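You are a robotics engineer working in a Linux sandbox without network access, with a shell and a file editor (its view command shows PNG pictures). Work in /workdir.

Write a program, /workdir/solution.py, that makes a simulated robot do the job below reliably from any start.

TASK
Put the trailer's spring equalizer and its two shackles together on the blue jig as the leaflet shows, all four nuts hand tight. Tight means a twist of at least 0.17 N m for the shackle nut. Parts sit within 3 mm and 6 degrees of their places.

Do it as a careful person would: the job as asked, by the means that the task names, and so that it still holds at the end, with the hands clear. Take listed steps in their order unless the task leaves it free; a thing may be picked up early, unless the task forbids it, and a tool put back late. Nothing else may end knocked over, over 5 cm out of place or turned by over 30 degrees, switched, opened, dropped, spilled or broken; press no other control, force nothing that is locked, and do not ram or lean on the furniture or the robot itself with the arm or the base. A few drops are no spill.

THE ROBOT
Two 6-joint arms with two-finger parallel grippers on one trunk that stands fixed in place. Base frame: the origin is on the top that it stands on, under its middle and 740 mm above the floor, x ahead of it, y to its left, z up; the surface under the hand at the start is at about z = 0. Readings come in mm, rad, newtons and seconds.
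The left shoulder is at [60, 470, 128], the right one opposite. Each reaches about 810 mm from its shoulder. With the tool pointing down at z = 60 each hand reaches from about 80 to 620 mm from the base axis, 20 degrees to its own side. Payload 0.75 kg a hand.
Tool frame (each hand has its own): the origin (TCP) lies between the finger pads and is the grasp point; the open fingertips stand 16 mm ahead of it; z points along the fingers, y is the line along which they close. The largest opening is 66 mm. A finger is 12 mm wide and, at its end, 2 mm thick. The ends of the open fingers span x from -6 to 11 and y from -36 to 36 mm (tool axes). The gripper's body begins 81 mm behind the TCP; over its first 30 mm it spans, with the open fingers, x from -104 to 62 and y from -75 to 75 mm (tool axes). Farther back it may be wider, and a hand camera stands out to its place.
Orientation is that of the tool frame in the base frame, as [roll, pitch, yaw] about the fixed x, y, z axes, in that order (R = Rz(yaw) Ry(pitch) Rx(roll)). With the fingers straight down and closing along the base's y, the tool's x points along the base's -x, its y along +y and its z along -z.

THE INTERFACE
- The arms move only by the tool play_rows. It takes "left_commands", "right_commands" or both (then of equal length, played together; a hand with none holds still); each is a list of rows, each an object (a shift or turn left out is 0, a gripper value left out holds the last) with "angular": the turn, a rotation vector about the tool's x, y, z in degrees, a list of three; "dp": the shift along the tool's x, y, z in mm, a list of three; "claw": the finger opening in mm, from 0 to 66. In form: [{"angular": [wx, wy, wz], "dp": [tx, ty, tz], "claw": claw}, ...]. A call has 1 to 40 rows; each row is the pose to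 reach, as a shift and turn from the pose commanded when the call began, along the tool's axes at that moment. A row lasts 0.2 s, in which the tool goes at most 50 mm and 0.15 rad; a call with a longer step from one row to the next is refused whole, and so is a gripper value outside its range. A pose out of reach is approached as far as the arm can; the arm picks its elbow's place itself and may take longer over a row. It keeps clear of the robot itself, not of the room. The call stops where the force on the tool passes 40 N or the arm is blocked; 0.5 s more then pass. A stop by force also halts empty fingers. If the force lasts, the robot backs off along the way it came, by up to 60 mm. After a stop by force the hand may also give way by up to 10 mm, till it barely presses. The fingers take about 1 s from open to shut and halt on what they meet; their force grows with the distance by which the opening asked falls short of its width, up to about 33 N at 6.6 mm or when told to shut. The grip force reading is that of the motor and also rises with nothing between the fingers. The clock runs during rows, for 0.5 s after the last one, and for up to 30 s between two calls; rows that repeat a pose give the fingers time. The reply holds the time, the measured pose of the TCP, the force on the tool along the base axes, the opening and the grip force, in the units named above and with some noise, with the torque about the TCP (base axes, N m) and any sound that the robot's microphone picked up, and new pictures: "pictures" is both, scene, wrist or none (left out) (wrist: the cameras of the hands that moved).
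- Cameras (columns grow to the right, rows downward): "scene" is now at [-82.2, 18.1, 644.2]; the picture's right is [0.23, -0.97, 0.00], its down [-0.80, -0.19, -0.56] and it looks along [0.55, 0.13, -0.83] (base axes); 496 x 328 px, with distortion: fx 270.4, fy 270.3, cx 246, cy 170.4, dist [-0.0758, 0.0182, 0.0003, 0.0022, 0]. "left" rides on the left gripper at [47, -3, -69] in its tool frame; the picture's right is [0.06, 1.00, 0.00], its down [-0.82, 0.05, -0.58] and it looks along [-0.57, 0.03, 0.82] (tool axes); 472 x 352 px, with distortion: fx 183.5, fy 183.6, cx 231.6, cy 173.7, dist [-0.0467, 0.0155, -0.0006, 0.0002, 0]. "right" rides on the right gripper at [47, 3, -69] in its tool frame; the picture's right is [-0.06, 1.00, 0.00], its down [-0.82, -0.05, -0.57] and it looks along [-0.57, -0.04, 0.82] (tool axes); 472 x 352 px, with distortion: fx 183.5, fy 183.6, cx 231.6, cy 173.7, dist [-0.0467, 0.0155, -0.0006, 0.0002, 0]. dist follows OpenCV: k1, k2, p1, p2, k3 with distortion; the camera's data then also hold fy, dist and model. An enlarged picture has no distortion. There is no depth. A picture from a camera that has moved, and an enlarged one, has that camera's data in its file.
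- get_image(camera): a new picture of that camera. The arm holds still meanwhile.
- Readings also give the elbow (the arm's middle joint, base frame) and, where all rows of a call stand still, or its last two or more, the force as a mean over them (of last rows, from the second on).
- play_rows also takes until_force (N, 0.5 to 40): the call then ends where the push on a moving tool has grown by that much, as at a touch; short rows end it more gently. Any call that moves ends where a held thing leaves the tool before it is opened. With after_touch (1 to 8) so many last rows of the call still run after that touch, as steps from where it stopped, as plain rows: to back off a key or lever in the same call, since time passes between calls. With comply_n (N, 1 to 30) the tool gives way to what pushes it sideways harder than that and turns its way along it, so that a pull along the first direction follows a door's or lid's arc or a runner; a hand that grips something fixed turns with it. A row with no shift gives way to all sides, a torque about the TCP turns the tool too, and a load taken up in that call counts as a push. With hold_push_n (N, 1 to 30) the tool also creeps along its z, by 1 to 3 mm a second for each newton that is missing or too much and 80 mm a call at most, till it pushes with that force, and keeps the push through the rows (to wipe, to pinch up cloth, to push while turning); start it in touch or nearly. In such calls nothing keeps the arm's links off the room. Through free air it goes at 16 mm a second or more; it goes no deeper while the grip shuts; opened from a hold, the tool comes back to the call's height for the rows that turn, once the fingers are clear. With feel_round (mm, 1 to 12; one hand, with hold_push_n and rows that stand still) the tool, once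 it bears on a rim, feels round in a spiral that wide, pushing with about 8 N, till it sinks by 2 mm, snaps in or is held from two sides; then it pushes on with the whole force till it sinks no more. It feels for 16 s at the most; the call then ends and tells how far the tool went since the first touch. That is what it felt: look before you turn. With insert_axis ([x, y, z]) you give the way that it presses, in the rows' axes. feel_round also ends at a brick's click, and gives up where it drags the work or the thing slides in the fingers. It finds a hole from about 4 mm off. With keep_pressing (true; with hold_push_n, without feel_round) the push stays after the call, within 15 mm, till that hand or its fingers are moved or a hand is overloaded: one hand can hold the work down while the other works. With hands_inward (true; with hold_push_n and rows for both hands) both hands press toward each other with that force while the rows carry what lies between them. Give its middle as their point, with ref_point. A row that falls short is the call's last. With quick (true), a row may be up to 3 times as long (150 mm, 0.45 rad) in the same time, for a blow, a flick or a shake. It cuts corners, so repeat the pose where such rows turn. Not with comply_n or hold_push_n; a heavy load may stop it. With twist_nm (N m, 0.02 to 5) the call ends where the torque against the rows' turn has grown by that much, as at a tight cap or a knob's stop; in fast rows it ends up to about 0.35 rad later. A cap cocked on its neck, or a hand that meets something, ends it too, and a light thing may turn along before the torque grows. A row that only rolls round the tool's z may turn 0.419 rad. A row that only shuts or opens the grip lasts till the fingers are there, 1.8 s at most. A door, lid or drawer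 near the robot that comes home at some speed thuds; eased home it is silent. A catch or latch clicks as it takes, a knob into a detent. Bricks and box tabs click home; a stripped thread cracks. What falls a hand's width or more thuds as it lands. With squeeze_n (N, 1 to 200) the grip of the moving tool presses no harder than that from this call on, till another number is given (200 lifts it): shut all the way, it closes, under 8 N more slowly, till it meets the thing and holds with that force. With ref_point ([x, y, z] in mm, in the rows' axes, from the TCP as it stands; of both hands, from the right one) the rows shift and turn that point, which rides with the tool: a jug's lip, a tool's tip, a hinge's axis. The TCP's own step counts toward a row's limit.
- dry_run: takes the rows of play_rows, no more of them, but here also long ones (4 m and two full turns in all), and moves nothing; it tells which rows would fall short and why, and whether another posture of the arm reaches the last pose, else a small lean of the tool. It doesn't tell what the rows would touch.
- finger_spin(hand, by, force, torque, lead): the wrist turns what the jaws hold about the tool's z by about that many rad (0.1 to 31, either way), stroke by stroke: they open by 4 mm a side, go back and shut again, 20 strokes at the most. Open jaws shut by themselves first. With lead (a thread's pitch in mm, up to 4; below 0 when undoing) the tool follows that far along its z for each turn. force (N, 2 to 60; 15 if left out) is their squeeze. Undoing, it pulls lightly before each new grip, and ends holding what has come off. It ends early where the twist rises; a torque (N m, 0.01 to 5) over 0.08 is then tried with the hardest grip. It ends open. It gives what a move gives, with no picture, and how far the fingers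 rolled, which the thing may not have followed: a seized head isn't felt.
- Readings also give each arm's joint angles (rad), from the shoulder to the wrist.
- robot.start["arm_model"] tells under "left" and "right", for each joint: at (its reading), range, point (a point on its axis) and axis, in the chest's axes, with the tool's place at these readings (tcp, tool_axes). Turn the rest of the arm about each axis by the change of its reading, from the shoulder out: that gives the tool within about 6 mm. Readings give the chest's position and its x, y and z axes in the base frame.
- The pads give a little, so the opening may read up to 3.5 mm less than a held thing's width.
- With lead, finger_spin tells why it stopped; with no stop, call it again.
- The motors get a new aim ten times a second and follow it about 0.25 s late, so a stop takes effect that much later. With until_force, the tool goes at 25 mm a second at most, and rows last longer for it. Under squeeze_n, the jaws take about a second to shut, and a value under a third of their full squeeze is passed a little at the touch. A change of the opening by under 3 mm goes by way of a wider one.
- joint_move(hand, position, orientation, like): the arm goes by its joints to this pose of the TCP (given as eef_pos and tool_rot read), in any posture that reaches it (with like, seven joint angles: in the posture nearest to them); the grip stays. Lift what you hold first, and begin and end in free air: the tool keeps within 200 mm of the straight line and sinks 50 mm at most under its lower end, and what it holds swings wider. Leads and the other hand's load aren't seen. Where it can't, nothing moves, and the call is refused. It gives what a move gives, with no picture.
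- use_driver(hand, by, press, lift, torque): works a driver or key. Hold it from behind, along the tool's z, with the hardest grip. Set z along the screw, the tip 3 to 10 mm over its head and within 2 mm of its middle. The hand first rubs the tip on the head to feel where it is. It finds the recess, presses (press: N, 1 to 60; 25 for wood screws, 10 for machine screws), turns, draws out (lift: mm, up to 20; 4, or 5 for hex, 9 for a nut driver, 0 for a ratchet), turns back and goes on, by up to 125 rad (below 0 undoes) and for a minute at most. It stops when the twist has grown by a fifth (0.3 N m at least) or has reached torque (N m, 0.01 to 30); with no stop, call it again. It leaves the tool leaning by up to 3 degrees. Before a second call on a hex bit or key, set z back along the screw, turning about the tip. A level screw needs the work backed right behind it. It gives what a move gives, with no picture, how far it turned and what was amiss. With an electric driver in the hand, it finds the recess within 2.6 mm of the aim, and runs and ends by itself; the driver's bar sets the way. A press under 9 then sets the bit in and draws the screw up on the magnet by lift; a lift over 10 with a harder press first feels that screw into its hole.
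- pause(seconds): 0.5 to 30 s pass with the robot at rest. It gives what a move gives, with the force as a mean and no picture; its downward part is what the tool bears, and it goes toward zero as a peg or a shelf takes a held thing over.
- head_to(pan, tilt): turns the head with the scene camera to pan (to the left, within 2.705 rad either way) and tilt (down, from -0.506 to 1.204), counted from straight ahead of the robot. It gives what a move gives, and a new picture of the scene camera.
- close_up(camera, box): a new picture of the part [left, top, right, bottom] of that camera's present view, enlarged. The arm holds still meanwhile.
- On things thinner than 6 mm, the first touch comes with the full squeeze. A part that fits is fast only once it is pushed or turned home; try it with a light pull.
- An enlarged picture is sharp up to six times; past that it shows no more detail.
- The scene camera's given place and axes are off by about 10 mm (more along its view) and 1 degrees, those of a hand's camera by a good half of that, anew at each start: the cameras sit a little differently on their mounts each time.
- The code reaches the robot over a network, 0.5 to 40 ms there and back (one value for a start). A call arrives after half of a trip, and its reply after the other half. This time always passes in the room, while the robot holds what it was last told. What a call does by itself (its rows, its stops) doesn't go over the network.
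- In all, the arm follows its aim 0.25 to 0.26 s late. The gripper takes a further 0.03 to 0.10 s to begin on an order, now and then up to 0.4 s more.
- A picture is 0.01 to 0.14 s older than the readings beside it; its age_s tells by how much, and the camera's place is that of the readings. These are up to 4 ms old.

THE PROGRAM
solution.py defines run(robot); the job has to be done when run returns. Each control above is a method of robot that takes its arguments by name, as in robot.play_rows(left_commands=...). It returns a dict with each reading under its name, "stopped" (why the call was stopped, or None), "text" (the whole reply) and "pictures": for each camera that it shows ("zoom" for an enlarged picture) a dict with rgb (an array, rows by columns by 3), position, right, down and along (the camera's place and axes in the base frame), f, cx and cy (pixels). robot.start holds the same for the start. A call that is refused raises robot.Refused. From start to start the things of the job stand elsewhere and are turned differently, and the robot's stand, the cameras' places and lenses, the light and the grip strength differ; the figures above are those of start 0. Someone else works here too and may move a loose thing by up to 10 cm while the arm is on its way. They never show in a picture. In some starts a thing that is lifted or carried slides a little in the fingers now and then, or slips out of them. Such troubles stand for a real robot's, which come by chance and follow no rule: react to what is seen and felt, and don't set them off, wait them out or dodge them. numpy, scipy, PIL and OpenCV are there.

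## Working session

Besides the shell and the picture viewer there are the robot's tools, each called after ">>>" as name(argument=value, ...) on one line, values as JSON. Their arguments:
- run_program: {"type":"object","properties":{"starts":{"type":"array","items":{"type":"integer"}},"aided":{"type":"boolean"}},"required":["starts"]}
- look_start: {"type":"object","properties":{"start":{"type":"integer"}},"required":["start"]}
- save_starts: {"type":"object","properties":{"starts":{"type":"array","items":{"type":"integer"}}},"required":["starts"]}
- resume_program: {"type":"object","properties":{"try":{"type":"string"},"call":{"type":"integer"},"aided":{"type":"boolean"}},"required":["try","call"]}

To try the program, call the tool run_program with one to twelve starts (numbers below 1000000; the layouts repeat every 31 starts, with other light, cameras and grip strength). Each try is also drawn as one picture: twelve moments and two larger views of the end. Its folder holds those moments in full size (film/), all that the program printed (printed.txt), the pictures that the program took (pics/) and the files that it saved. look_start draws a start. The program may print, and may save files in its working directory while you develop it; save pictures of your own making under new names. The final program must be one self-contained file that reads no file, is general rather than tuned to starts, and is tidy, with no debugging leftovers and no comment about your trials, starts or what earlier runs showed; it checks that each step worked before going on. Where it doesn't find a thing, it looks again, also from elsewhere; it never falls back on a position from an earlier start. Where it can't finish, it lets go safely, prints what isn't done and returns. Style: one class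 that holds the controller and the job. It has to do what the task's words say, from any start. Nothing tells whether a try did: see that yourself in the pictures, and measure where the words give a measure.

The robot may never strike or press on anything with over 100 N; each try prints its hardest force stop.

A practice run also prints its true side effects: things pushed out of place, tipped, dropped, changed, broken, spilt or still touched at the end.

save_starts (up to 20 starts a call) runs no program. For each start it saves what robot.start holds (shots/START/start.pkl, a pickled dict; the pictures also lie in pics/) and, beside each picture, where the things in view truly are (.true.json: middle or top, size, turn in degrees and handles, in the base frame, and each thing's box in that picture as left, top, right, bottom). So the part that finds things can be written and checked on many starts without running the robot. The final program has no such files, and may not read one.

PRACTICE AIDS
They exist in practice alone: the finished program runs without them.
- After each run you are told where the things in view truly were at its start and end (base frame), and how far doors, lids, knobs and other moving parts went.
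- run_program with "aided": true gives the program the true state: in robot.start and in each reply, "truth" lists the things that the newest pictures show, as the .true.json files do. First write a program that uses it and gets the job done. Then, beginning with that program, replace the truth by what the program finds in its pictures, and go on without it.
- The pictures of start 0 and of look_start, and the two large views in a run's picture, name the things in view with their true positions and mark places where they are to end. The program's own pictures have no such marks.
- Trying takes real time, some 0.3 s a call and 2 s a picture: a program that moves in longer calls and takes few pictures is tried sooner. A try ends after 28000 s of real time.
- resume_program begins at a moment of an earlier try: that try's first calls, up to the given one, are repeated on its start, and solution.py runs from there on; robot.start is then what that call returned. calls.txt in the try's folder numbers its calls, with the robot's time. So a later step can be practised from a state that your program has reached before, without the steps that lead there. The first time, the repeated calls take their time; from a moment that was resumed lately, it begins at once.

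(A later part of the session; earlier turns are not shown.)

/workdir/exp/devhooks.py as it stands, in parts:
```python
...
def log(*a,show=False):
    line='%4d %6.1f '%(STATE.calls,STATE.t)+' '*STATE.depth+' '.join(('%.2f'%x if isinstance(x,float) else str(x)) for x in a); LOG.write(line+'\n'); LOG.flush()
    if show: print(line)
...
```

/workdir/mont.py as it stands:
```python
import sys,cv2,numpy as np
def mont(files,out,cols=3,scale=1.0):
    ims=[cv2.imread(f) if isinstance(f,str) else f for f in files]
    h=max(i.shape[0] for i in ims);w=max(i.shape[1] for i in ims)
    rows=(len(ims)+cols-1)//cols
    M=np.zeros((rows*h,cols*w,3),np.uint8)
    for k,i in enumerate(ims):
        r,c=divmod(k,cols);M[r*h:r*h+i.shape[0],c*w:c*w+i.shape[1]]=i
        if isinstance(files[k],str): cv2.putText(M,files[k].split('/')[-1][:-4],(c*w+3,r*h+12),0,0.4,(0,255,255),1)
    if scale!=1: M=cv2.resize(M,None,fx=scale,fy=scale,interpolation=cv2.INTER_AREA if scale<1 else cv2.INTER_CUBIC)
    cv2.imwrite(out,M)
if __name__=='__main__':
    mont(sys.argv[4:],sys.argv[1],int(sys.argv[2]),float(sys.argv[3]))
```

>>> run_program(starts=[0,8,6,13], aided=true)

```text
start 0: the program ran to its end; ended at 1035 s after 787 calls; force stops 1, the hardest at 40 N; side effects: none; picture: runs/022_start0/film.png
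truly, at the start (base frame, mm): black equalizer middle [418.0, 268.0, 31.0], turned 178.0 degrees; two bolt shackle link middle [293.0, 493.0, 12.0], turned -102.0 degrees; shackle strap middle [460.0, -160.0, 22.0], turned -90.0 degrees; two bolt shackle link middle [252.0, -49.0, 51.0], turned -128.0 degrees; shackle strap middle [460.0, -225.0, 22.0], turned -90.0 degrees; bronze bushing middle [278.0, 59.0, 31.0], turned 60.0 degrees; bronze bushing middle [231.0, 272.0, 31.0], turned -127.0 degrees; bronze bushing middle [164.0, 315.0, 22.0], turned -114.0 degrees; bronze bushing middle [219.0, 56.0, 31.0], turned 135.0 degrees; bronze bushing middle [361.0, 385.0, 31.0], turned -112.0 degrees; shackle washer middle [350.0, -150.0, 19.0], turned -90.0 degrees; shackle washer middle [350.0, -205.0, 19.0], turned -90.0 degrees; shackle washer middle [350.0, -260.0, 19.0], turned -90.0 degrees; shackle washer middle [350.0, -315.0, 19.0], turned -90.0 degrees; shackle nut middle [417.0, -292.0, 15.0], turned 26.0 degrees; shackle nut middle [195.0, -351.0, 11.0], turned -98.0 degrees
truly, at the end (base frame, mm): black equalizer middle [435.0, 14.0, 56.0], turned -90.0 degrees; two bolt shackle link middle [383.0, -59.0, 61.0], turned -89.0 degrees; shackle strap middle [381.0, 88.0, 81.0], turned 90.0 degrees; two bolt shackle link middle [381.0, 88.0, 61.0], turned -91.0 degrees; shackle strap middle [383.0, -59.0, 81.0], turned -90.0 degrees; bronze bushing middle [415.0, -59.0, 56.0], turned 108.0 degrees; bronze bushing middle [348.0, 89.0, 56.0], turned -160.0 degrees; bronze bushing middle [455.0, 15.0, 56.0], turned 174.0 degrees; bronze bushing middle [349.0, -59.0, 56.0], turned -125.0 degrees; shackle washer middle [348.0, -151.0, 19.0], turned -89.0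 degrees; shackle washer middle [352.0, -207.0, 19.0], turned -89.0 degrees; shackle washer middle [348.0, -275.0, 15.0], turned -82.0 degrees; shackle washer middle [416.0, -58.0, 86.0], turned 78.0 degrees; shackle nut middle [417.0, -292.0, 15.0], turned 26.0 degrees; shackle nut middle [195.0, -351.0, 11.0], turned -98.0 degrees; shackle nut middle [474.0, -295.0, 15.0], turned 127.0 degrees
  97  176.6 Setback: the left arm did not get there (stopped in row 40 (left hand): the arm was blocked (forearm on something outside); the commanded pose is now 
 302  498.0 Setback: the left arm did not get there (stopped in row 4 (left hand): the force on the tool passed its limit at 40 N (the readings are from after the
 376  608.3 Setback: the left arm did not get there (stopped in row 1 (left hand): the held thing left the tool; the commanded pose is now the measured one).
 787 1035.4 Not done: still to be put on are washer, washer, washer, nut, nut, nut, nut.

start 8: the program ran to its end; ended at 817 s after 560 calls; force stops 1, the hardest at 40 N; side effects: none; picture: runs/022_start8/film.png
truly, at the start (base frame, mm): black equalizer middle [435.0, 220.0, 31.0], turned -90.0 degrees; two bolt shackle link middle [287.0, 183.0, 51.0], turned 8.0 degrees; shackle strap middle [410.0, -210.0, 22.0], turned -90.0 degrees; two bolt shackle link middle [361.0, 436.0, 12.0], turned 81.0 degrees; shackle strap middle [410.0, -275.0, 22.0], turned -90.0 degrees; bronze bushing middle [130.0, 220.0, 11.0], turned -90.0 degrees; bronze bushing middle [192.0, 39.0, 31.0], turned 179.0 degrees; bronze bushing middle [323.0, 309.0, 31.0], turned 158.0 degrees; bronze bushing middle [61.0, 260.0, 22.0], turned 112.0 degrees; bronze bushing middle [387.0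, 102.0, 31.0], turned 22.0 degrees; shackle washer middle [300.0, -200.0, 19.0], turned -90.0 degrees; shackle washer middle [300.0, -255.0, 19.0], turned -90.0 degrees; shackle washer middle [300.0, -310.0, 19.0], turned -90.0 degrees; shackle washer middle [300.0, -365.0, 19.0], turned -90.0 degrees; shackle nut middle [148.0, -26.0, 6.0], turned 99.0 degrees; shackle nut middle [101.0, -113.0, 6.0], turned 159.0 degrees
truly, at the end (base frame, mm): black equalizer middle [332.0, 182.0, 31.0], turned -30.0 degrees; two bolt shackle link middle [331.0, -107.0, 61.0], turned -90.0 degrees; shackle strap middle [410.0, -210.0, 22.0], turned -90.0 degrees; two bolt shackle link middle [331.0, 38.0, 61.0], turned 90.0 degrees; shackle strap middle [410.0, -275.0, 22.0], turned -90.0 degrees; bronze bushing middle [298.0, 38.0, 56.0], turned -113.0 degrees; bronze bushing middle [363.0, 38.0, 56.0], turned -167.0 degrees; bronze bushing middle [298.0, -107.0, 56.0], turned 173.0 degrees; bronze bushing middle [364.0, -107.0, 56.0], turned 83.0 degrees; bronze bushing middle [404.0, -35.0, 56.0], turned 114.0 degrees; shackle washer middle [300.0, -200.0, 19.0], turned -90.0 degrees; shackle washer middle [300.0, -255.0, 19.0], turned -90.0 degrees; shackle washer middle [300.0, -310.0, 19.0], turned -90.0 degrees; shackle washer middle [300.0, -365.0, 19.0], turned -90.0 degrees; shackle nut middle [148.0, -26.0, 6.0], turned 99.0 degrees; shackle nut middle [101.0, -113.0, 6.0], turned 159.0 degrees
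  80  127.0 Setback: the left arm did not get there (stopped in row 17 (left hand): the held thing left the tool; the commanded pose is now the measured one).
 171  249.0 Setback: the left arm did not get there (stopped in row 32 (left hand): the force on the tool passed its limit at 40 N (the readings are from after th
 560  817.1 Not done: still to be put on are equalizer, strap, strap, washer, washer, washer, washer, nut, nut, nut, nut.

start 6: the program ran to its end; ended at 843 s after 597 calls; force stops 0; side effects: none; picture: runs/022_start6/film.png
truly, at the start (base frame, mm): black equalizer middle [534.0, 198.0, 31.0], turned -4.0 degrees; two bolt shackle link middle [96.0, -83.0, 42.0], turned -116.0 degrees; shackle strap middle [460.0, -260.0, 22.0], turned -90.0 degrees; two bolt shackle link middle [240.0, -71.0, 51.0], turned 41.0 degrees; shackle strap middle [460.0, -325.0, 22.0], turned -90.0 degrees; bronze bushing middle [318.0, 276.0, 31.0], turned 51.0 degrees; bronze bushing middle [346.0, 326.0, 22.0], turned -131.0 degrees; bronze bushing middle [240.0, 68.0, 31.0], turned -136.0 degrees; bronze bushing middle [187.0, 172.0, 22.0], turned -7.0 degrees; bronze bushing middle [375.0, 154.0, 31.0], turned 162.0 degrees; shackle washer middle [350.0, -250.0, 19.0], turned -90.0 degrees; shackle washer middle [350.0, -305.0, 19.0], turned -90.0 degrees; shackle washer middle [350.0, -360.0, 19.0], turned -90.0 degrees; shackle washer middle [350.0, -415.0, 19.0], turned -90.0 degrees; shackle nut middle [197.0, -448.0, 10.0], turned 135.0 degrees; shackle nut middle [496.0, -381.0, 15.0], turned -132.0 degrees
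truly, at the end (base frame, mm): black equalizer middle [435.0, -85.0, 56.0], turned -90.0 degrees; two bolt shackle link middle [382.0, -158.0, 61.0], turned -92.0 degrees; shackle strap middle [382.0, -158.0, 81.0], turned -92.0 degrees; two bolt shackle link middle [382.0, -12.0, 61.0], turned 90.0 degrees; shackle strap middle [382.0, -12.0, 81.0], turned -91.0 degrees; bronze bushing middle [455.0, -85.0, 56.0], turned -129.0 degrees; bronze bushing middle [349.0, -12.0, 56.0], turned -135.0 degrees; bronze bushing middle [414.0, -12.0, 56.0], turned 163.0 degrees; bronze bushing middle [349.0, -156.0, 56.0], turned -25.0 degrees; bronze bushing middle [415.0, -158.0, 56.0], turned 176.0 degrees; shackle washer middle [350.0, -250.0, 19.0], turned -90.0 degrees; shackle washer middle [349.0, -12.0, 86.0], turned 59.0 degrees; shackle washer middle [349.0, -157.0, 86.0], turned 58.0 degrees; shackle washer middle [350.0, -415.0, 19.0], turned -90.0 degrees; shackle nut middle [197.0, -448.0, 10.0], turned 135.0 degrees; shackle nut middle [496.0, -381.0, 15.0], turned -132.0 degrees
 318  480.2 Setback: a equalizer does not go on.
 429  622.8 Setback: no washer can be gripped.
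 446  643.7 Setback: no washer can be gripped.
 461  663.0 Setback: no washer can be gripped.
 476  684.5 Setback: no washer can be gripped.
 491  704.2 Setback: no washer can be gripped.
 506  721.9 Setback: no washer can be gripped.
 521  739.7 Setback: no washer can be gripped.
 536  756.1 Setback: no washer can be gripped.
 551  773.6 Setback: no washer can be gripped.
 566  792.1 Setback: no washer can be gripped.
 581  809.1 Setback: no washer can be gripped.
 596  825.6 Setback: no washer can be gripped.
 597  842.7 Not done: still to be put on are washer, washer, nut, nut, nut, nut.

start 13: the program ran to its end; ended at 963 s after 768 calls; force stops 1, the hardest at 40 N; side effects: none; picture: runs/022_start13/film.png
truly, at the start (base frame, mm): black equalizer middle [494.0, 245.0, 31.0], turned -172.0 degrees; two bolt shackle link middle [352.0, 342.0, 51.0], turned 99.0 degrees; shackle strap middle [410.0, -210.0, 22.0], turned -90.0 degrees; two bolt shackle link middle [359.0, 208.0, 51.0], turned 177.0 degrees; shackle strap middle [410.0, -275.0, 22.0], turned -90.0 degrees; bronze bushing middle [129.0, 98.0, 11.0], turned 90.0 degrees; bronze bushing middle [187.0, 35.0, 31.0], turned 148.0 degrees; bronze bushing middle [176.0, 362.0, 31.0], turned 12.0 degrees; bronze bushing middle [198.0, -103.0, 31.0], turned -47.0 degrees; bronze bushing middle [309.0, 254.0, 31.0], turned 2.0 degrees; shackle washer middle [300.0, -200.0, 19.0], turned -90.0 degrees; shackle washer middle [300.0, -255.0, 19.0], turned -90.0 degrees; shackle washer middle [300.0, -310.0, 19.0], turned -90.0 degrees; shackle washer middle [300.0, -365.0, 19.0], turned -90.0 degrees; shackle nut middle [237.0, -11.0, 15.0], turned 80.0 degrees; shackle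 nut middle [185.0, -54.0, 15.0], turned 13.0 degrees
truly, at the end (base frame, mm): black equalizer middle [386.0, -35.0, 56.0], turned -91.0 degrees; two bolt shackle link middle [333.0, 38.0, 61.0], turned 90.0 degrees; shackle strap middle [333.0, -108.0, 81.0], turned -88.0 degrees; two bolt shackle link middle [333.0, -108.0, 61.0], turned 92.0 degrees; shackle strap middle [334.0, 39.0, 81.0], turned -90.0 degrees; bronze bushing middle [300.0, 38.0, 56.0], turned 146.0 degrees; bronze bushing middle [300.0, -109.0, 56.0], turned -151.0 degrees; bronze bushing middle [366.0, -107.0, 56.0], turned -53.0 degrees; shackle washer middle [302.0, -197.0, 19.0], turned -89.0 degrees; shackle washer middle [300.0, -109.0, 86.0], turned -151.0 degrees; shackle washer middle [365.0, -108.0, 86.0], turned -101.0 degrees; shackle washer middle [300.0, 39.0, 86.0], turned 78.0 degrees; shackle nut middle [237.0, -11.0, 15.0], turned 80.0 degrees; shackle nut middle [185.0, -54.0, 15.0], turned 13.0 degrees; shackle nut middle [54.0, -201.0, 6.0], turned -90.0 degrees; shackle nut middle [162.0, -337.0, 15.0], turned -45.0 degrees
 107  163.4 Setback: the left arm did not get there (stopped in row 11 (left hand): the held thing left the tool; the commanded pose is now the measured one).
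 269  408.9 Setback: the left arm did not get there (stopped in row 4 (left hand): the force on the tool passed its limit at 40 N (the readings are from after the
 768  962.6 Not done: still to be put on are washer, nut, nut, nut, nut.
```

```bash
cd /workdir && cat > lg <<'EOF'
#!/bin/bash
# lg run from to [regex]
awk -v a=$2 -v b=$3 '$1>=a && $1<=b' runs/$1/log.txt | grep -E "${4:-.}" | sed -E 's/ +/ /g; s/\[ /[/g; s/ cpu [0-9.]+//' | cut -c1-${W:-150}
EOF
chmod +x lg; ./lg 022_start8 0 330 "PLAN|Setback|SEAT"; echo; ./lg 022_start8 255 285 "HELD|LOC|fit#"
```

```text
 48 69.9 PLAN link left [-67.6 218.5 8.9] -> [-23.0 -73.0 19.0] tilt 30.00 cost 2.14
 70 104.7 SEAT link True True [-2.5 0.4 0.1] [0.6 1.0 0.2] true [-24 -73 61] -90.0 0
 70 104.7 PLAN link left [-0.9 431.7 18.2] -> [-23.0 73.0 19.0] tilt 45.00 cost 5.62
 80 127.0 Setback: the left arm did not get there (stopped in row 17 (left hand): the held thing left the tool; the commanded pose is now the measured
 100 137.8 PLAN link left [104.9 406.2 24.6] -> [-23.0 73.0 19.0] tilt 53.00 cost 8.20
 171 249.0 Setback: the left arm did not get there (stopped in row 32 (left hand): the force on the tool passed its limit at 40 N (the readings are fr
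 194 274.5 PLAN link left [210.6 394.0 -0.0] -> [-23.0 73.0 19.0] tilt 0.00 cost 1.04
 219 323.1 SEAT link True True [-0.5 1.3 0.2] [1.2 -0.1 0.3] true [-24 73 61] 90.0 0
 219 323.1 PLAN bushing left [-163.2 74.2 31.0] -> [10.0 73.0 56.0] tilt 15.00 cost 2.04
 243 362.5 SEAT bushing True True [-1.5 0.3 0.3] [0.4 -0.9 0.2] true [8 74 56] -166.0 0
 243 362.5 PLAN bushing left [-294.4 295.1 21.9] -> [10.0 -73.0 56.0] tilt 38.00 cost 4.17
 270 412.4 SEAT bushing True True [-2.9 -0.2 -0.2] [0.6 -1.0 0.4] true [9 -72 56] 83.0 0
 270 412.4 PLAN bushing left [-31.9 344.6 30.9] -> [-56.0 -73.0 56.0] tilt 30.00 cost 3.81
 294 453.6 SEAT bushing True True [-3.2 1.1 -1.0] [0.7 -2.2 0.5] true [-57 -72 56] 173.0 0
 294 453.6 PLAN bushing left [31.9 137.3 31.0] -> [50.0 0.0 56.0] tilt 30.00 cost 3.34
 317 485.4 SEAT bushing True True [-0.8 -1.4 0.2] [0.3 -1.2 0.6] true [50 0 56] 114.0 0
 317 485.4 PLAN bushing left [-225.8 255.2 10.9] -> [-56.0 73.0 56.0] tilt 45.00 cost 5.54

 256 390.1 fit#70 measure_held<w 0.60 133 [0.0 0.2 0.4 -0.1 0.5 0.2]
 256 390.1 HELD [22.2 -93.9 136.9] tilt 2.06 in [6.6 0.0 17.4] w 21.10 true [24 -92 137] 84.0 1
 257 390.1 fit#71 sight_seat<put_on 0.95 50 [-2.0 -1.2 -0.7 0.0 -0.0 -0.1]
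 258 390.1 fit#72 measure<sight_seat 0.69 147 [-0.6 -0.6 0.6 -0.0 0.0 -0.4]
 265 404.2 fit#73 measure_held<w 0.66 132 [0.2 0.1 0.7 0.8 -1.4 -0.4]
 265 404.2 HELD [8.4 -74.0 117.0] tilt 1.35 in [6.7 0.1 18.1] w 21.10 true [9 -72 118] 84.0 1
 270 412.4 fit#74 measure<check_seat 0.82 93 [0.3 0.5 -1.0 -0.4 -0.1 -0.0]
 272 419.4 fit#75 measure<locate 0.78 175 [4.5 -1.7 -0.7 -0.7 -0.4 -1.3]
 272 419.4 LOCATED [-27.4 342.9 30.2] tilt 0.76 true [-32 344 31] 158.0 0
 280 429.1 fit#76 measure_held<w 0.66 135 [-0.9 0.2 -1.3 -0.2 -0.4 0.4]
 280 429.1 HELD [-27.4 343.3 72.0] tilt 0.52 in [6.5 0.2 17.6] w 21.10 true [-32 345 72] 158.0 0
 282 436.3 fit#77 measure_held<w 0.67 135 [0.1 -0.1 0.1 0.2 -0.0 0.1]
 282 436.3 HELD [-46.9 -95.9 144.9] tilt 0.84 in [6.6 0.1 17.7] w 21.10 true [-45 -95 147] 172.0 1
 283 436.3 fit#78 sight_seat<put_on 0.82 75 [-1.1 0.4 -0.1 -0.0 -0.0 -0.1]
 284 436.3 fit#79 measure<sight_seat 0.71 196 [-0.6 1.3 0.5 -0.1 -0.0 1.1]
```

```bash
cd /workdir && ./lg 022_start0 410 560 "PLAN|Setback|SEAT|HELD|LOC|measure_held"
```

```text
 415 655.1 fit#110 measure_held<w 0.94 134 [-0.0 -0.0 0.1 -0.1 -0.1 0.0]
 415 655.1 HELD [-23.4 73.4 96.8] tilt 0.69 in [3.0 -0.1 13.9] w 30.80 true [-24 73 97] 90.0 1
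 420 661.3 SEAT strap True True [-0.8 0.2 -0.1] [0.2 -0.8 0.5] true [-24 73 81] 90.0 0
 420 661.3 PLAN washer right [-54.4 -330.9 18.5] -> [-56.0 -73.0 85.5] tilt 0.00 cost 7.27
 423 670.5 LOCATED [-56.4 -330.1 18.4] tilt 4.74 true [-55 -330 19] -90.0 0
 430 678.4 fit#114 measure_held<w 0.79 132 [-0.6 -0.3 -0.0 -2.8 -3.0 -0.1]
 430 678.4 HELD [-54.6 -328.4 60.0] tilt 1.12 in [2.9 -0.3 12.0] w 27.50 true [-53 -328 61] -90.0 1
 432 684.0 fit#115 measure_held<w 0.83 128 [0.0 0.1 -0.4 -0.3 0.3 -0.0]
 432 684.0 HELD [-14.1 -72.9 130.0] tilt 0.85 in [2.9 -0.2 11.6] w 27.50 true [-14 -73 130] 77.0 2
 440 690.9 fit#118 measure_held<w 0.76 86 [-0.6 0.1 1.1 0.7 -1.2 0.0]
 440 690.9 HELD [10.6 -73.2 96.3] tilt 1.83 in [2.3 -0.0 12.7] w 27.50 true [11 -73 97] 78.0 3
 445 697.0 SEAT washer True True [0.7 -0.2 -0.1] [0.4 -1.6 0.5] true [11 -73 86] 78.0 0
 445 697.0 PLAN washer right [-54.3 -275.7 18.5] -> [-56.0 -73.0 85.5] tilt 0.00 cost 7.29
 447 702.3 LOCATED [-55.9 -275.5 18.5] tilt 4.81 true [-55 -275 19] -90.0 0
 456 712.5 fit#122 measure_held<w 0.80 130 [0.5 -0.2 -0.1 -1.8 -2.2 -0.0]
 456 712.5 HELD [-56.8 -276.5 58.6] tilt 2.03 in [4.0 -0.2 11.9] w 27.50 true [-56 -276 59] -90.0 1
 475 723.0 PLAN washer right [-55.6 -277.8 18.5] -> [-56.0 -73.0 85.5] tilt 0.00 cost 7.28
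 477 730.4 LOCATED [-57.9 -277.5 18.7] tilt 4.83 true [-57 -277 19] -90.0 0
 486 740.8 fit#127 measure_held<w 0.75 130 [0.3 -0.2 -0.3 1.8 -1.7 0.0]
 486 740.8 HELD [-58.7 -275.8 58.7] tilt 2.44 in [3.8 -0.2 11.7] w 27.50 true [-57 -275 59] -90.0 0
 505 751.7 PLAN washer right [-56.0 -277.4 18.5] -> [-56.0 -73.0 85.5] tilt 0.00 cost 7.29
 507 759.1 LOCATED [-58.0 -277.1 18.5] tilt 5.10 true [-57 -277 19] -89.0 0
 517 770.7 fit#132 measure_held<w 0.79 131 [0.1 -0.2 -0.6 -0.9 -3.5 -0.0]
 517 770.7 HELD [-55.2 -277.0 58.8] tilt 1.73 in [3.6 -0.2 11.4] w 27.70 true [-54 -277 60] -89.0 1
 536 781.3 PLAN washer right [-57.1 -278.7 18.5] -> [-56.0 -73.0 85.5] tilt 0.00 cost 7.29
 538 788.5 LOCATED [-59.0 -278.2 18.4] tilt 4.99 true [-58 -278 19] -89.0 0
 546 798.0 fit#137 measure_held<w 0.74 133 [0.8 -0.2 0.6 0.7 -2.4 0.0]
 546 798.0 HELD [-59.2 -275.4 59.1] tilt 2.58 in [4.3 -0.2 12.6] w 27.50 true [-58 -275 60] -89.0 0
```

```bash
cd /workdir && ./lg 022_start8 70 200 "PLAN|Setback|SEAT|HELD|LOC|measure_held|release"; echo; ./lg 022_start8 335 440 "PLAN|Setback|SEAT|HELD|LOC|measure_held"; ./lg 022_start8 0 48 "fit#|parts#" | cut -c1-100
```

```text
 70 104.7 SEAT link True True [-2.5 0.4 0.1] [0.6 1.0 0.2] true [-24 -73 61] -90.0 0
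 70 104.7 PLAN link left [-0.9 431.7 18.2] -> [-23.0 73.0 19.0] tilt 45.00 cost 5.62
 72 113.0 LOCATED [12.3 470.5 13.9] tilt 82.60 true [6 471 12] 81.0 98
 79 121.9 fit#24 measure_held<w 0.37 303 [-4.6 -0.1 -3.4 -0.3 9.6 0.5]
 79 121.9 fit#25 measure_held<w 0.36 356 [1.7 0.4 -1.5 -1.4 -1.1 0.5]
 79 121.9 HELD [11.5 471.2 50.8] tilt 82.74 in [-40.3 -33.0 55.8] w 13.60 true [8 476 33] -143.0 73
 80 127.0 Setback: the left arm did not get there (stopped in row 17 (left hand): the held thing left the tool; the commanded pose is now the measured
 83 132.1 release calls 2 -> l [54.2 335.3 230.9] w 12.00 F [-3.8 0.8 -3.2] sag [-1 22 6 3 -3 4]
 100 137.8 PLAN link left [104.9 406.2 24.6] -> [-23.0 73.0 19.0] tilt 53.00 cost 8.20
 102 153.7 LOCATED [144.8 421.9 21.1] tilt 83.13 true [140 424 19] 84.0 98
 110 164.4 fit#30 measure_held<w 0.31 299 [-2.4 0.5 -4.9 -0.8 17.5 -2.2]
 110 164.4 fit#31 measure_held<w 0.30 325 [-0.2 0.5 -3.2 -2.0 -0.2 -0.0]
 110 164.4 HELD [143.8 422.4 53.2] tilt 82.45 in [-46.0 -33.0 49.3] w 13.60 true [144 423 38] 149.0 76
 113 175.1 fit#32 measure_held<w 0.33 300 [-3.1 0.2 -5.0 -1.1 8.9 -1.0]
 113 175.1 fit#33 measure_held<w 0.34 495 [-3.4 -0.7 -0.8 -0.1 69.5 0.2]
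 113 175.1 HELD [-23.8 98.7 95.7] tilt 0.19 in [-46.0 -33.0 49.3] w 13.60 true [-30 79 101] 58.0 17
 122 185.6 fit#35 measure_held<w 0.33 318 [-1.3 0.5 -1.9 -1.7 16.6 -1.1]
 122 185.6 fit#36 measure_held<w 0.37 254 [4.0 0.2 5.7 1.4 -118.8 -1.4]
 122 185.6 HELD [-21.8 73.1 66.2] tilt 0.69 in [-46.0 -33.0 49.3] w 13.60 true [-28 53 72] 58.0 16
 130 194.9 fit#37 measure_held<w 0.34 321 [-1.6 0.4 -1.9 -1.4 15.1 -1.2]
 130 194.9 fit#38 measure_held<w 0.33 484 [-1.2 -0.2 -0.6 -0.5 51.8 0.0]
 130 194.9 HELD [-22.5 72.4 66.4] tilt 0.53 in [-46.0 -33.0 49.3] w 13.60 true [-28 53 72] 58.0 15
 138 204.2 fit#39 measure_held<w 0.31 304 [-2.4 0.0 -3.8 -0.3 8.8 -0.7]
 138 204.2 fit#40 measure_held<w 0.35 266 [2.5 0.3 6.4 1.8 -119.1 -1.0]
 138 204.2 HELD [-20.9 71.9 66.6] tilt 0.78 in [-46.0 -33.0 49.3] w 13.60 true [-27 53 71] 58.0 14
 143 210.2 fit#41 measure_held<w 0.33 306 [2.0 -0.5 3.1 1.2 -7.8 0.1]
 143 210.2 fit#42 measure_held<w 0.36 298 [3.6 -0.4 3.5 0.6 -115.3 1.1]
 143 210.2 HELD [-22.3 73.7 65.8] tilt 0.39 in [-46.0 -33.0 49.3] w 13.60 true [-28 55 70] 59.0 12
 148 215.9 fit#43 measure_held<w 0.31 307 [2.3 -0.5 1.9 0.1 -8.7 -1.0]
 148 215.9 fit#44 measure_held<w 0.40 277 [5.1 -0.1 5.0 0.9 -118.6 -1.7]
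 148 215.9 HELD [-23.1 72.1 66.1] tilt 0.57 in [-46.0 -33.0 49.3] w 13.60 true [-29 54 70] 59.0 11
 154 222.8 fit#45 measure_held<w 0.33 319 [-1.3 -0.1 -2.7 -0.5 9.3 -0.3]
 154 222.8 fit#46 measure_held<w 0.39 275 [4.2 0.1 4.7 0.5 -118.6 -1.3]
 154 222.8 HELD [-22.1 70.6 66.6] tilt 0.68 in [-46.0 -33.0 49.3] w 13.60 true [-28 52 70] 59.0 10
 159 228.6 fit#47 measure_held<w 0.35 313 [-1.3 0.0 -2.5 -0.5 8.9 -0.5]
 159 228.6 fit#48 measure_held<w 0.35 512 [-1.5 0.3 -3.8 -0.3 64.2 -0.2]
 159 228.6 HELD [-21.2 74.8 66.4] tilt 0.29 in [-46.0 -33.0 49.3] w 13.60 true [-27 57 70] 59.0 9
 165 235.3 fit#49 measure_held<w 0.35 313 [-1.8 0.3 -1.5 -1.3 7.4 -0.5]
 165 235.3 fit#50 measure_held<w 0.36 282 [4.0 -0.0 4.1 1.4 -118.5 -1.8]
 165 235.3 HELD [-23.6 73.7 66.5] tilt 0.40 in [-46.0 -33.0 49.3] w 13.60 true [-29 56 69] 59.0 8
 170 241.2 fit#51 measure_held<w 0.35 311 [-1.6 0.2 -1.8 -0.7 5.3 -1.2]
 170 241.2 fit#52 measure_held<w 0.41 275 [3.9 -0.3 4.3 1.4 -119.1 -1.7]
 170 241.2 HELD [-23.7 85.4 89.3] tilt 87.29 in [-26.8 -31.8 -36.3] w 13.60 true [-29 53 68] 60.0 6
 171 249.0 Setback: the left arm did not get there (stopped in row 32 (left hand): the force on the tool passed its limit at 40 N (the readings are fr
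 179 268.3 release calls 2 -> l [188.5 393.4 112.1] w 25.60 F [-17.0 -0.7 -3.9] sag [-1 22 7 10 2 -7]
 194 274.5 PLAN link left [210.6 394.0 -0.0] -> [-23.0 73.0 19.0] tilt 0.00 cost 1.04
 196 285.5 LOCATED [212.9 390.7 44.2] tilt 0.50 true [208 393 42] 101.0 0

 339 517.8 SEAT bushing True True [-0.6 0.1 -0.7] [0.9 -1.7 0.2] true [-57 73 56] -113.0 180
 339 517.8 PLAN equalizer left [60.9 255.6 30.8] -> [10.0 0.0 56.0] tilt 15.00 cost 5.25
 341 523.3 LOCATED [83.3 253.6 31.7] tilt 0.51 true [80 255 31] -90.0 0
 350 534.1 fit#97 measure_held<w 0.83 171 [0.3 0.0 -0.4 -0.2 -1.7 -1.0]
 350 534.1 HELD [80.5 256.5 69.0] tilt 1.35 in [7.1 -10.0 26.2] w 41.90 true [77 258 68] -89.0 1
 352 539.0 fit#98 measure_held<w 0.84 170 [-0.1 0.1 0.1 0.2 -0.5 -0.1]
 352 539.0 HELD [-20.7 216.8 64.1] tilt 0.82 in [6.9 -9.9 26.3] w 41.90 true [-23 217 64] -30.0 1
 358 547.5 PLAN equalizer left [-30.0 200.0 31.0] -> [10.0 0.0 56.0] tilt 15.00 cost 5.10
 360 549.3 LOCATED [-20.6 217.3 30.7] tilt 0.86 true [-23 217 31] -30.0 0
 368 559.2 fit#100 measure_held<w 0.87 177 [-0.2 0.0 -0.9 0.2 -3.2 -2.2]
 368 559.2 HELD [-22.5 219.3 70.3] tilt 3.13 in [6.0 -10.2 25.8] w 41.70 true [-25 219 70] -28.0 3
 370 563.1 fit#101 measure_held<w 0.86 169 [-0.0 0.0 0.0 0.2 -0.2 -0.1]
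 370 563.1 HELD [29.1 170.7 59.4] tilt 0.19 in [5.9 -10.2 25.7] w 41.60 true [27 171 59] 0.0 1
 376 571.5 PLAN equalizer left [30.0 150.0 31.0] -> [10.0 0.0 56.0] tilt 15.00 cost 5.28
 378 573.3 LOCATED [30.1 170.1 31.0] tilt 0.86 true [28 171 31] 0.0 0
 387 584.2 fit#104 measure_held<w 0.87 171 [0.8 0.0 -0.2 0.4 -0.7 -0.5]
 387 584.2 HELD [28.8 171.5 67.6] tilt 1.29 in [7.9 -10.1 26.3] w 41.90 true [27 172 67] 1.0 1
 389 588.1 fit#105 measure_held<w 0.86 167 [-0.1 0.0 0.1 -0.1 -0.6 0.1]
 389 588.1 HELD [-19.1 217.7 63.6] tilt 1.08 in [7.7 -10.0 26.4] w 41.90 true [-22 218 63] -30.0 1
 395 596.6 PLAN equalizer left [-30.0 200.0 31.0] -> [10.0 0.0 56.0] tilt 15.00 cost 5.10
 397 598.4 LOCATED [-20.4 218.2 30.6] tilt 0.79 true [-23 218 31] -30.0 0
 405 608.2 fit#107 measure_held<w 0.85 169 [0.1 0.0 -0.6 0.3 -2.9 -1.6]
 405 608.2 HELD [-21.8 220.2 70.3] tilt 2.91 in [6.5 -10.2 26.0] w 41.70 true [-24 220 70] -29.0 2
 407 612.2 fit#108 measure_held<w 0.86 174 [-0.1 0.1 -0.0 0.2 -0.2 -0.2]
 407 612.2 HELD [29.4 171.0 60.5] tilt 0.05 in [6.4 -10.2 25.9] w 41.70 true [28 171 60] 0.0 1
 413 620.8 PLAN equalizer left [30.0 150.0 31.0] -> [10.0 0.0 56.0] tilt 15.00 cost 5.28
 415 622.6 LOCATED [29.8 170.4 31.1] tilt 0.82 true [28 171 31] 0.0 0
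 422 631.2 fit#111 measure_held<w 0.87 169 [0.3 -0.0 -1.5 0.7 -2.2 -1.1]
 422 631.2 HELD [28.4 171.1 66.3] tilt 2.26 in [6.9 -10.3 25.0] w 41.90 true [27 171 66] 1.0 1
 424 634.9 fit#112 measure_held<w 0.83 171 [-0.2 0.1 0.1 0.2 -0.6 -0.1]
 424 634.9 HELD [-19.5 217.4 63.1] tilt 0.83 in [6.6 -10.2 25.1] w 41.70 true [-22 217 63] -30.0 1
 430 643.4 PLAN equalizer left [-30.0 200.0 31.0] -> [10.0 0.0 56.0] tilt 15.00 cost 5.10
 432 645.6 LOCATED [-19.4 217.6 30.7] tilt 0.81 true [-22 218 31] -30.0 0
 7 14.6 fit#0 find_jig<prepare 0.76 1652 [-0.4 -0.5 4.3 -0.8 0.8 -0.8]
 21 16.0 fit#1 table_views<survey 0.78 1855 [-0.0 -0.1 -0.2 -0.0 -0.1 -0.0]
 21 16.0 parts#2 eq 1.12 [61 256 31] 0; li 1.04 [-68 218 9] 0; st 1.20 [56 -240 22] 0; st 1.14 [56 -
 24 28.6 fit#3 sight_fingers<calibrate 0.78 268 [-2.4 -1.6 -11.0 -0.3 -0.4 1.1]
 24 28.6 fit#4 calibrate<w 0.79 787 [5.7 -11.3 -1.9 -2.2 -1.1 3.8]
 26 32.2 fit#5 calibrate<w 0.71 1010 [-3.4 0.7 -0.9 -0.7 -1.4 3.2]
 28 35.1 fit#6 calibrate<w 0.78 869 [-0.3 -1.6 -1.2 -0.6 0.4 0.7]
 30 39.5 fit#7 calibrate<w 0.69 1098 [-0.5 0.1 0.9 -0.1 -0.1 0.1]
 32 42.3 fit#8 calibrate<w 0.74 1020 [1.3 0.1 -0.4 0.0 -0.3 0.0]
 34 45.0 fit#9 calibrate<w 0.83 737 [-0.1 0.2 0.4 -0.1 0.1 -0.1]
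 38 53.7 fit#10 sight_fingers<calibrate 0.83 275 [1.1 4.3 -3.8 0.2 0.1 1.2]
 38 53.7 fit#11 calibrate<w 0.79 770 [5.7 1.1 -4.4 1.6 -0.5 -0.7]
 40 57.2 fit#12 calibrate<w 0.73 1002 [2.8 0.2 0.3 0.8 -0.7 -0.1]
 42 60.2 fit#13 calibrate<w 0.80 768 [0.4 0.4 -0.0 0.1 -0.2 0.0]
 44 64.5 fit#14 calibrate<w 0.67 989 [2.3 0.4 2.3 -0.1 0.3 -0.0]
 46 67.3 fit#15 calibrate<w 0.73 983 [-0.1 -0.3 -0.2 0.3 0.2 -0.1]
 48 69.9 fit#16 calibrate<w 0.75 744 [-0.2 0.1 0.2 0.2 0.0 0.1]
```

```bash
cd /workdir && R=runs/022_start0/fit; python3 mont.py pics/a.png 4 0.8 $R/112.png $R/113.png $R/121.png $R/122.png runs/022_start8/fit/02{3,4,5,6}.png 2>&1 | tail -1; ./lg 022_start0 423 423; ls runs/022_start8/fit | sed -n 22,34p | xargs
```

```text
 423 670.5 fit#112 measure<locate 0.66 142 [-1.8 0.8 -1.2 -0.0 1.2 -0.1]
 423 670.5 fit#113 measure<locate 0.74 143 [-2.0 0.8 -0.1 -3.8 2.9 -16.8]
 423 670.5 LOCATED [-56.4 -330.1 18.4] tilt 4.74 true [-55 -330 19] -90.0 0
021.png 022.png 023.png 024.png 025.png 026.png 027.jpg 028.png 029.png 030.png 031.png 032.png 033.png
```

View /workdir/pics/a.png

```text
read_image /workdir/pics/a.png failed: ret.returncode=1, ret.stderr=b'convert: the picture is 5632x1680 pixels; each side may be at most 4096\n'
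```

```bash
cd /workdir && R=runs/022_start0/fit; python3 mont.py pics/a.png 3 1 $R/112.png $R/113.png $R/122.png runs/022_start8/fit/0{24,30,32}.png 2>&1 | tail -1
```

```text
(no output)
```

View /workdir/pics/a.png

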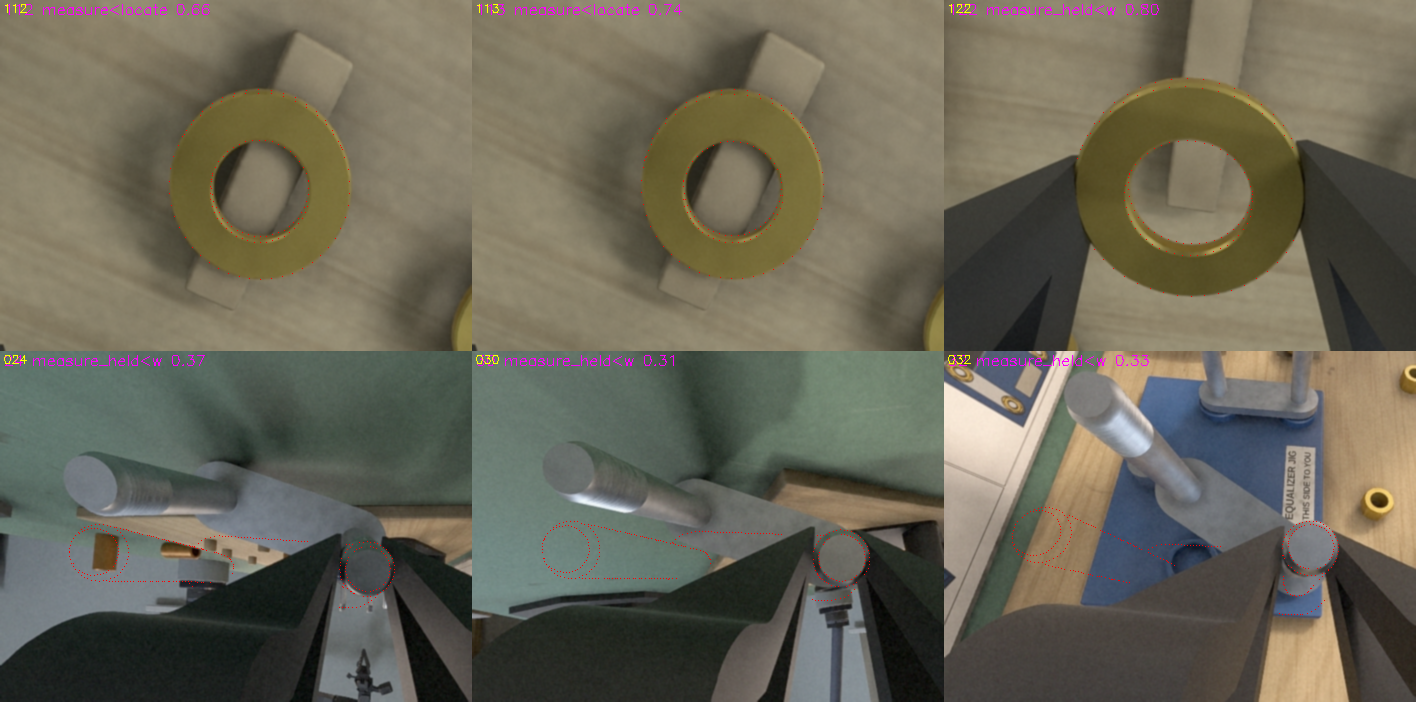

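```bash
cd /workdir && ./lg 022_start0 68 125 "PLAN|Setback|SEAT|HELD|release|travel"; echo; ./lg 022_start0 294 306 "PLAN|Setback|HELD|release|grip|lower|straight"; echo;  ./lg 022_start0 366 380 "PLAN|Setback|HELD|release|grip|lower|straight"; echo; ./lg 022_start13 94 110 "PLAN|Setback|HELD|release|grip|lower|straight"; echo; ./lg 022_start0 447 456 "settle|grip|lower|straight"; cat exp/calls.py
```

```text
 69 99.5 HELD [-23.6 72.0 60.9] tilt 0.65 in [5.2 32.2 72.0] w 13.70 true [-23 72 61] -90.0 1
 72 104.6 release calls 2 -> l [-54.9 69.3 122.1] w 25.70 F [-2.9 3.0 -3.3] sag [1 29 9 1 2 0]
 74 106.3 SEAT link True True [-0.2 -1.8 -0.1] [1.6 0.2 0.2] true [-23 72 61] -90.0 0
 74 106.3 PLAN link left [-120.1 438.2 18.1] -> [-23.0 -73.0 19.0] tilt 53.00 cost 5.84
 75 113.2 travel calls 1 -> l [-57.3 568.9 68.3] w 65.70 F [1.3 2.4 0.3] sag [2 22 6 2 4 0]
 83 123.3 HELD [-112.6 481.0 51.4] tilt 82.91 in [53.0 33.0 49.3] w 13.70 true [-108 484 34] 39.0 70
 85 135.1 travel calls 2 -> l [-57.7 -97.2 106.4] w 13.70 F [-3.5 3.5 -4.5] sag [1 32 5 8 2 -5]
 86 135.1 HELD [-25.3 -97.3 86.0] tilt 1.23 in [53.0 33.0 49.3] w 13.70 true [-31 -119 89] -122.0 16
 96 147.2 HELD [-22.4 -55.1 91.9] tilt 87.11 in [36.2 33.2 -39.8] w 13.70 true [-28 -96 72] -122.0 16
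 97 176.6 Setback: the left arm did not get there (stopped in row 40 (left hand): the arm was blocked (forearm on something outside); the commanded po
 102 191.4 travel calls 2 -> l [-71.4 491.8 58.4] w 13.70 F [1.9 0.4 -1.7] sag [0 24 9 5 1 -10]
 105 196.7 release calls 2 -> l [-69.4 492.2 105.0] w 25.60 F [-0.4 0.0 -0.5] sag [0 20 9 5 1 -10]
 106 199.9 travel calls 1 -> l [-80.8 451.5 272.1] w 25.60 F [-0.6 0.3 -1.1] sag [-1 14 8 4 1 -7]
 120 200.9 PLAN link left [-101.7 496.7 0.0] -> [-23.0 -73.0 19.0] tilt 15.00 cost 2.19
 121 216.6 travel calls 1 -> l [-70.2 486.2 113.5] w 65.50 F [1.0 -0.5 -3.1] sag [-1 17 9 1 1 -4]

 296 490.8 lower calls 1 -> l [20.4 2.0 130.5] w 42.50 F [-4.5 6.2 -5.2] sag [-2 39 6 4 1 0]
 297 490.8 HELD [29.4 2.6 113.5] tilt 1.15 in [-0.4 10.6 28.1] w 42.50 true [29 3 114] -90.0 1
 298 492.0 straight calls 1 -> l [19.4 1.1 116.5] w 42.50 F [5.8 -7.0 -6.9] sag [-2 43 8 4 0 -1]
 302 498.0 Setback: the left arm did not get there (stopped in row 4 (left hand): the force on the tool passed its limit at 40 N (the readings are fro
 304 500.8 grip calls 1 -> l [21.3 0.4 128.4] w 51.50 F [5.7 -6.1 -3.3] sag [-2 49 6 4 0 2]
 305 501.9 straight calls 1 -> l [22.1 -1.1 150.7] w 51.50 F [18.9 -20.9 6.1] sag [-2 41 6 4 0 2]
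 305 501.9 release calls 2 -> l [22.1 -1.1 150.7] w 51.50 F [18.9 -20.9 6.1] sag [-2 41 6 4 0 2]
 306 503.2 straight calls 1 -> l [22.0 -1.8 179.0] w 51.50 F [1.3 -2.5 -3.9] sag [-2 41 6 4 0 2]

 370 602.6 straight calls 1 -> l [-169.7 22.2 18.7] w 53.50 F [-3.6 8.8 -2.0] sag [-1 24 7 0 0 0]
 371 603.7 lower calls 1 -> l [-169.6 22.5 14.3] w 53.50 F [-2.4 5.6 1.2] sag [-1 24 7 0 0 0]
 373 605.2 grip calls 2 -> l [-169.1 22.7 13.9] w 30.80 F [2.5 -7.8 0.1] sag [-1 24 7 0 0 0]
 375 607.2 HELD [-167.7 20.8 51.5] tilt 0.37 in [3.5 0.0 14.0] w 0.00 true [-169 25 12] 2.0 0
 376 608.3 Setback: the left arm did not get there (stopped in row 1 (left hand): the held thing left the tool; the commanded pose is now the measured
 378 611.0 grip calls 1 -> l [-167.5 21.3 54.4] w 12.10 F [2.1 -4.3 -5.0] sag [-1 25 6 0 0 0]
 379 613.1 straight calls 1 -> l [-167.1 21.4 131.8] w 12.10 F [-3.2 5.2 -4.0] sag [-1 25 6 0 0 0]
 379 613.1 release calls 2 -> l [-167.1 21.4 131.8] w 12.10 F [-3.2 5.2 -4.0] sag [-1 25 6 0 0 0]
 380 614.5 straight calls 1 -> l [-166.7 21.8 157.5] w 12.10 F [-1.9 1.1 -2.4] sag [-1 25 6 0 0 0]

 95 144.5 PLAN bushing left [-168.2 69.9 31.0] -> [10.0 73.0 56.0] tilt 15.00 cost 2.08
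 100 155.3 straight calls 1 -> l [-167.8 68.0 42.6] w 43.80 F [1.0 -0.4 -1.4] sag [-2 24 6 -1 3 -2]
 102 157.2 lower calls 2 -> l [-168.2 68.4 37.8] w 43.80 F [-2.1 6.0 1.4] sag [-2 24 6 -1 3 -2]
 104 158.6 grip calls 2 -> l [-168.2 67.8 37.9] w 21.10 F [3.2 -7.5 -0.4] sag [-2 24 6 -1 3 -2]
 106 160.5 HELD [-166.6 67.1 72.3] tilt 1.42 in [4.7 -0.5 18.6] w 21.10 true [-167 69 73] 148.0 0
 107 163.4 Setback: the left arm did not get there (stopped in row 11 (left hand): the held thing left the tool; the commanded pose is now the measure
 109 166.2 grip calls 1 -> l [-162.3 216.0 130.0] w 12.20 F [0.8 0.4 -4.3] sag [-2 23 7 -1 3 -2]
 110 167.7 straight calls 1 -> l [-160.1 211.5 169.1] w 12.20 F [1.1 0.7 1.3] sag [-2 23 7 -1 3 -2]
 110 167.7 release calls 2 -> l [-160.1 211.5 169.1] w 12.20 F [1.1 0.7 1.3] sag [-2 23 7 -1 3 -2]

 449 705.5 settle calls 1 -> 0.85 r [-53.6 -274.2 32.7] w 50.60 F [7.1 4.1 0.7] sag [6 31 -8 -6 3 12]
 450 706.6 straight calls 1 -> r [-57.1 -276.5 21.6] w 50.60 F [-0.7 -0.7 -1.8] sag [6 28 -7 -7 2 12]
 451 707.7 settle calls 1 -> 0.21 r [-55.3 -274.8 21.4] w 50.60 F [4.2 3.8 0.3] sag [6 28 -7 -7 2 12]
 452 708.9 lower calls 1 -> r [-55.2 -275.7 18.4] w 50.60 F [0.2 -0.9 3.6] sag [6 28 -7 -7 2 12]
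 454 710.4 grip calls 2 -> r [-55.6 -275.6 17.9] w 27.50 F [2.0 2.8 0.3] sag [6 28 -7 -7 2 12]
import sys
from dev import *
np.set_printoptions(precision=2,suppress=True,linewidth=200,sign=' ',floatmode='fixed')
L=pickle.load(open(sys.argv[1]+'/replies.pkl','rb')); h=sys.argv[2]; a,b=int(sys.argv[3]),int(sys.argv[4])
for i,(n,k,r) in enumerate(L,1):
    if a<=i<=b and 'time' in r:
        T=pose(Rotation.from_euler('xyz',r[h+'_tool_rot']).as_matrix(),np.array(r[h+'_eef_pos'])-SHOULDERS[h]); q=angles_for(T)
        Jm=np.array([gap(tool_at(q),tool_at(q+1e-5*e))/1e-5 for e in np.eye(6)])*[.001,.001,.001,1,1,1]
        print(i,n[:6],len(k.get(h+'_commands',[])),r[h+'_eef_pos'],'q',(q*1000).round().astype(int),'F',r[h+'_ft_force'],'tau',Jm@np.r_[r[h+'_ft_force'],r[h+'_ft_torque']],r[h+'_width'],r[h+'_grip_force'])
```

```bash
cd /workdir && ./lg 022_start6 255 345 "PLAN|Setback|SEAT|HELD|sight_seat"
```

```text
 255 415.0 HELD [29.7 -0.9 113.4] tilt 1.00 in [2.6 -10.9 25.0] w 41.20 true [29 0 114] -90.0 1
 264 425.4 HELD [30.6 -0.8 99.9] tilt 0.52 in [2.6 -10.8 25.0] w 41.20 true [30 0 100] -90.0 1
 270 431.2 HELD [30.8 -1.1 102.9] tilt 0.38 in [2.6 -10.9 25.0] w 41.20 true [30 0 104] -90.0 1
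 275 435.7 HELD [30.7 -1.2 102.5] tilt 0.47 in [2.6 -10.9 25.0] w 41.20 true [30 0 103] -90.0 1
 280 440.6 HELD [30.1 -0.9 98.2] tilt 0.42 in [2.6 -10.9 25.0] w 41.20 true [30 0 99] -90.0 0
 285 445.6 HELD [29.2 -1.9 99.1] tilt 0.30 in [2.6 -10.9 25.0] w 41.20 true [29 -1 100] -90.0 0
 291 451.4 HELD [31.1 -3.8 99.4] tilt 0.45 in [2.6 -10.8 25.0] w 41.20 true [31 -2 100] -90.0 0
 301 462.3 HELD [31.4 -0.7 98.1] tilt 0.61 in [2.5 -10.9 25.1] w 41.20 true [31 1 98] -90.0 0
 306 467.2 HELD [29.2 -0.2 99.4] tilt 0.48 in [2.4 -11.0 25.1] w 41.20 true [29 1 100] -90.0 0
 312 473.8 HELD [28.6 -2.9 99.4] tilt 0.62 in [2.3 -10.9 25.1] w 41.20 true [28 -2 100] -90.0 0
 318 480.2 HELD [31.2 -1.9 97.9] tilt 0.33 in [2.4 -10.8 25.2] w 41.20 true [31 -1 98] -90.0 0
 318 480.2 Setback: a equalizer does not go on.
 324 488.6 SEAT equalizer True True [0.6 -0.5 -0.4] [1.2 -0.5 0.3] true [30 0 56] -90.0 0
 339 493.9 PLAN strap right [55.6 -240.8 22.0] -> [-23.0 73.0 81.0] tilt 15.00 cost 2.38
```

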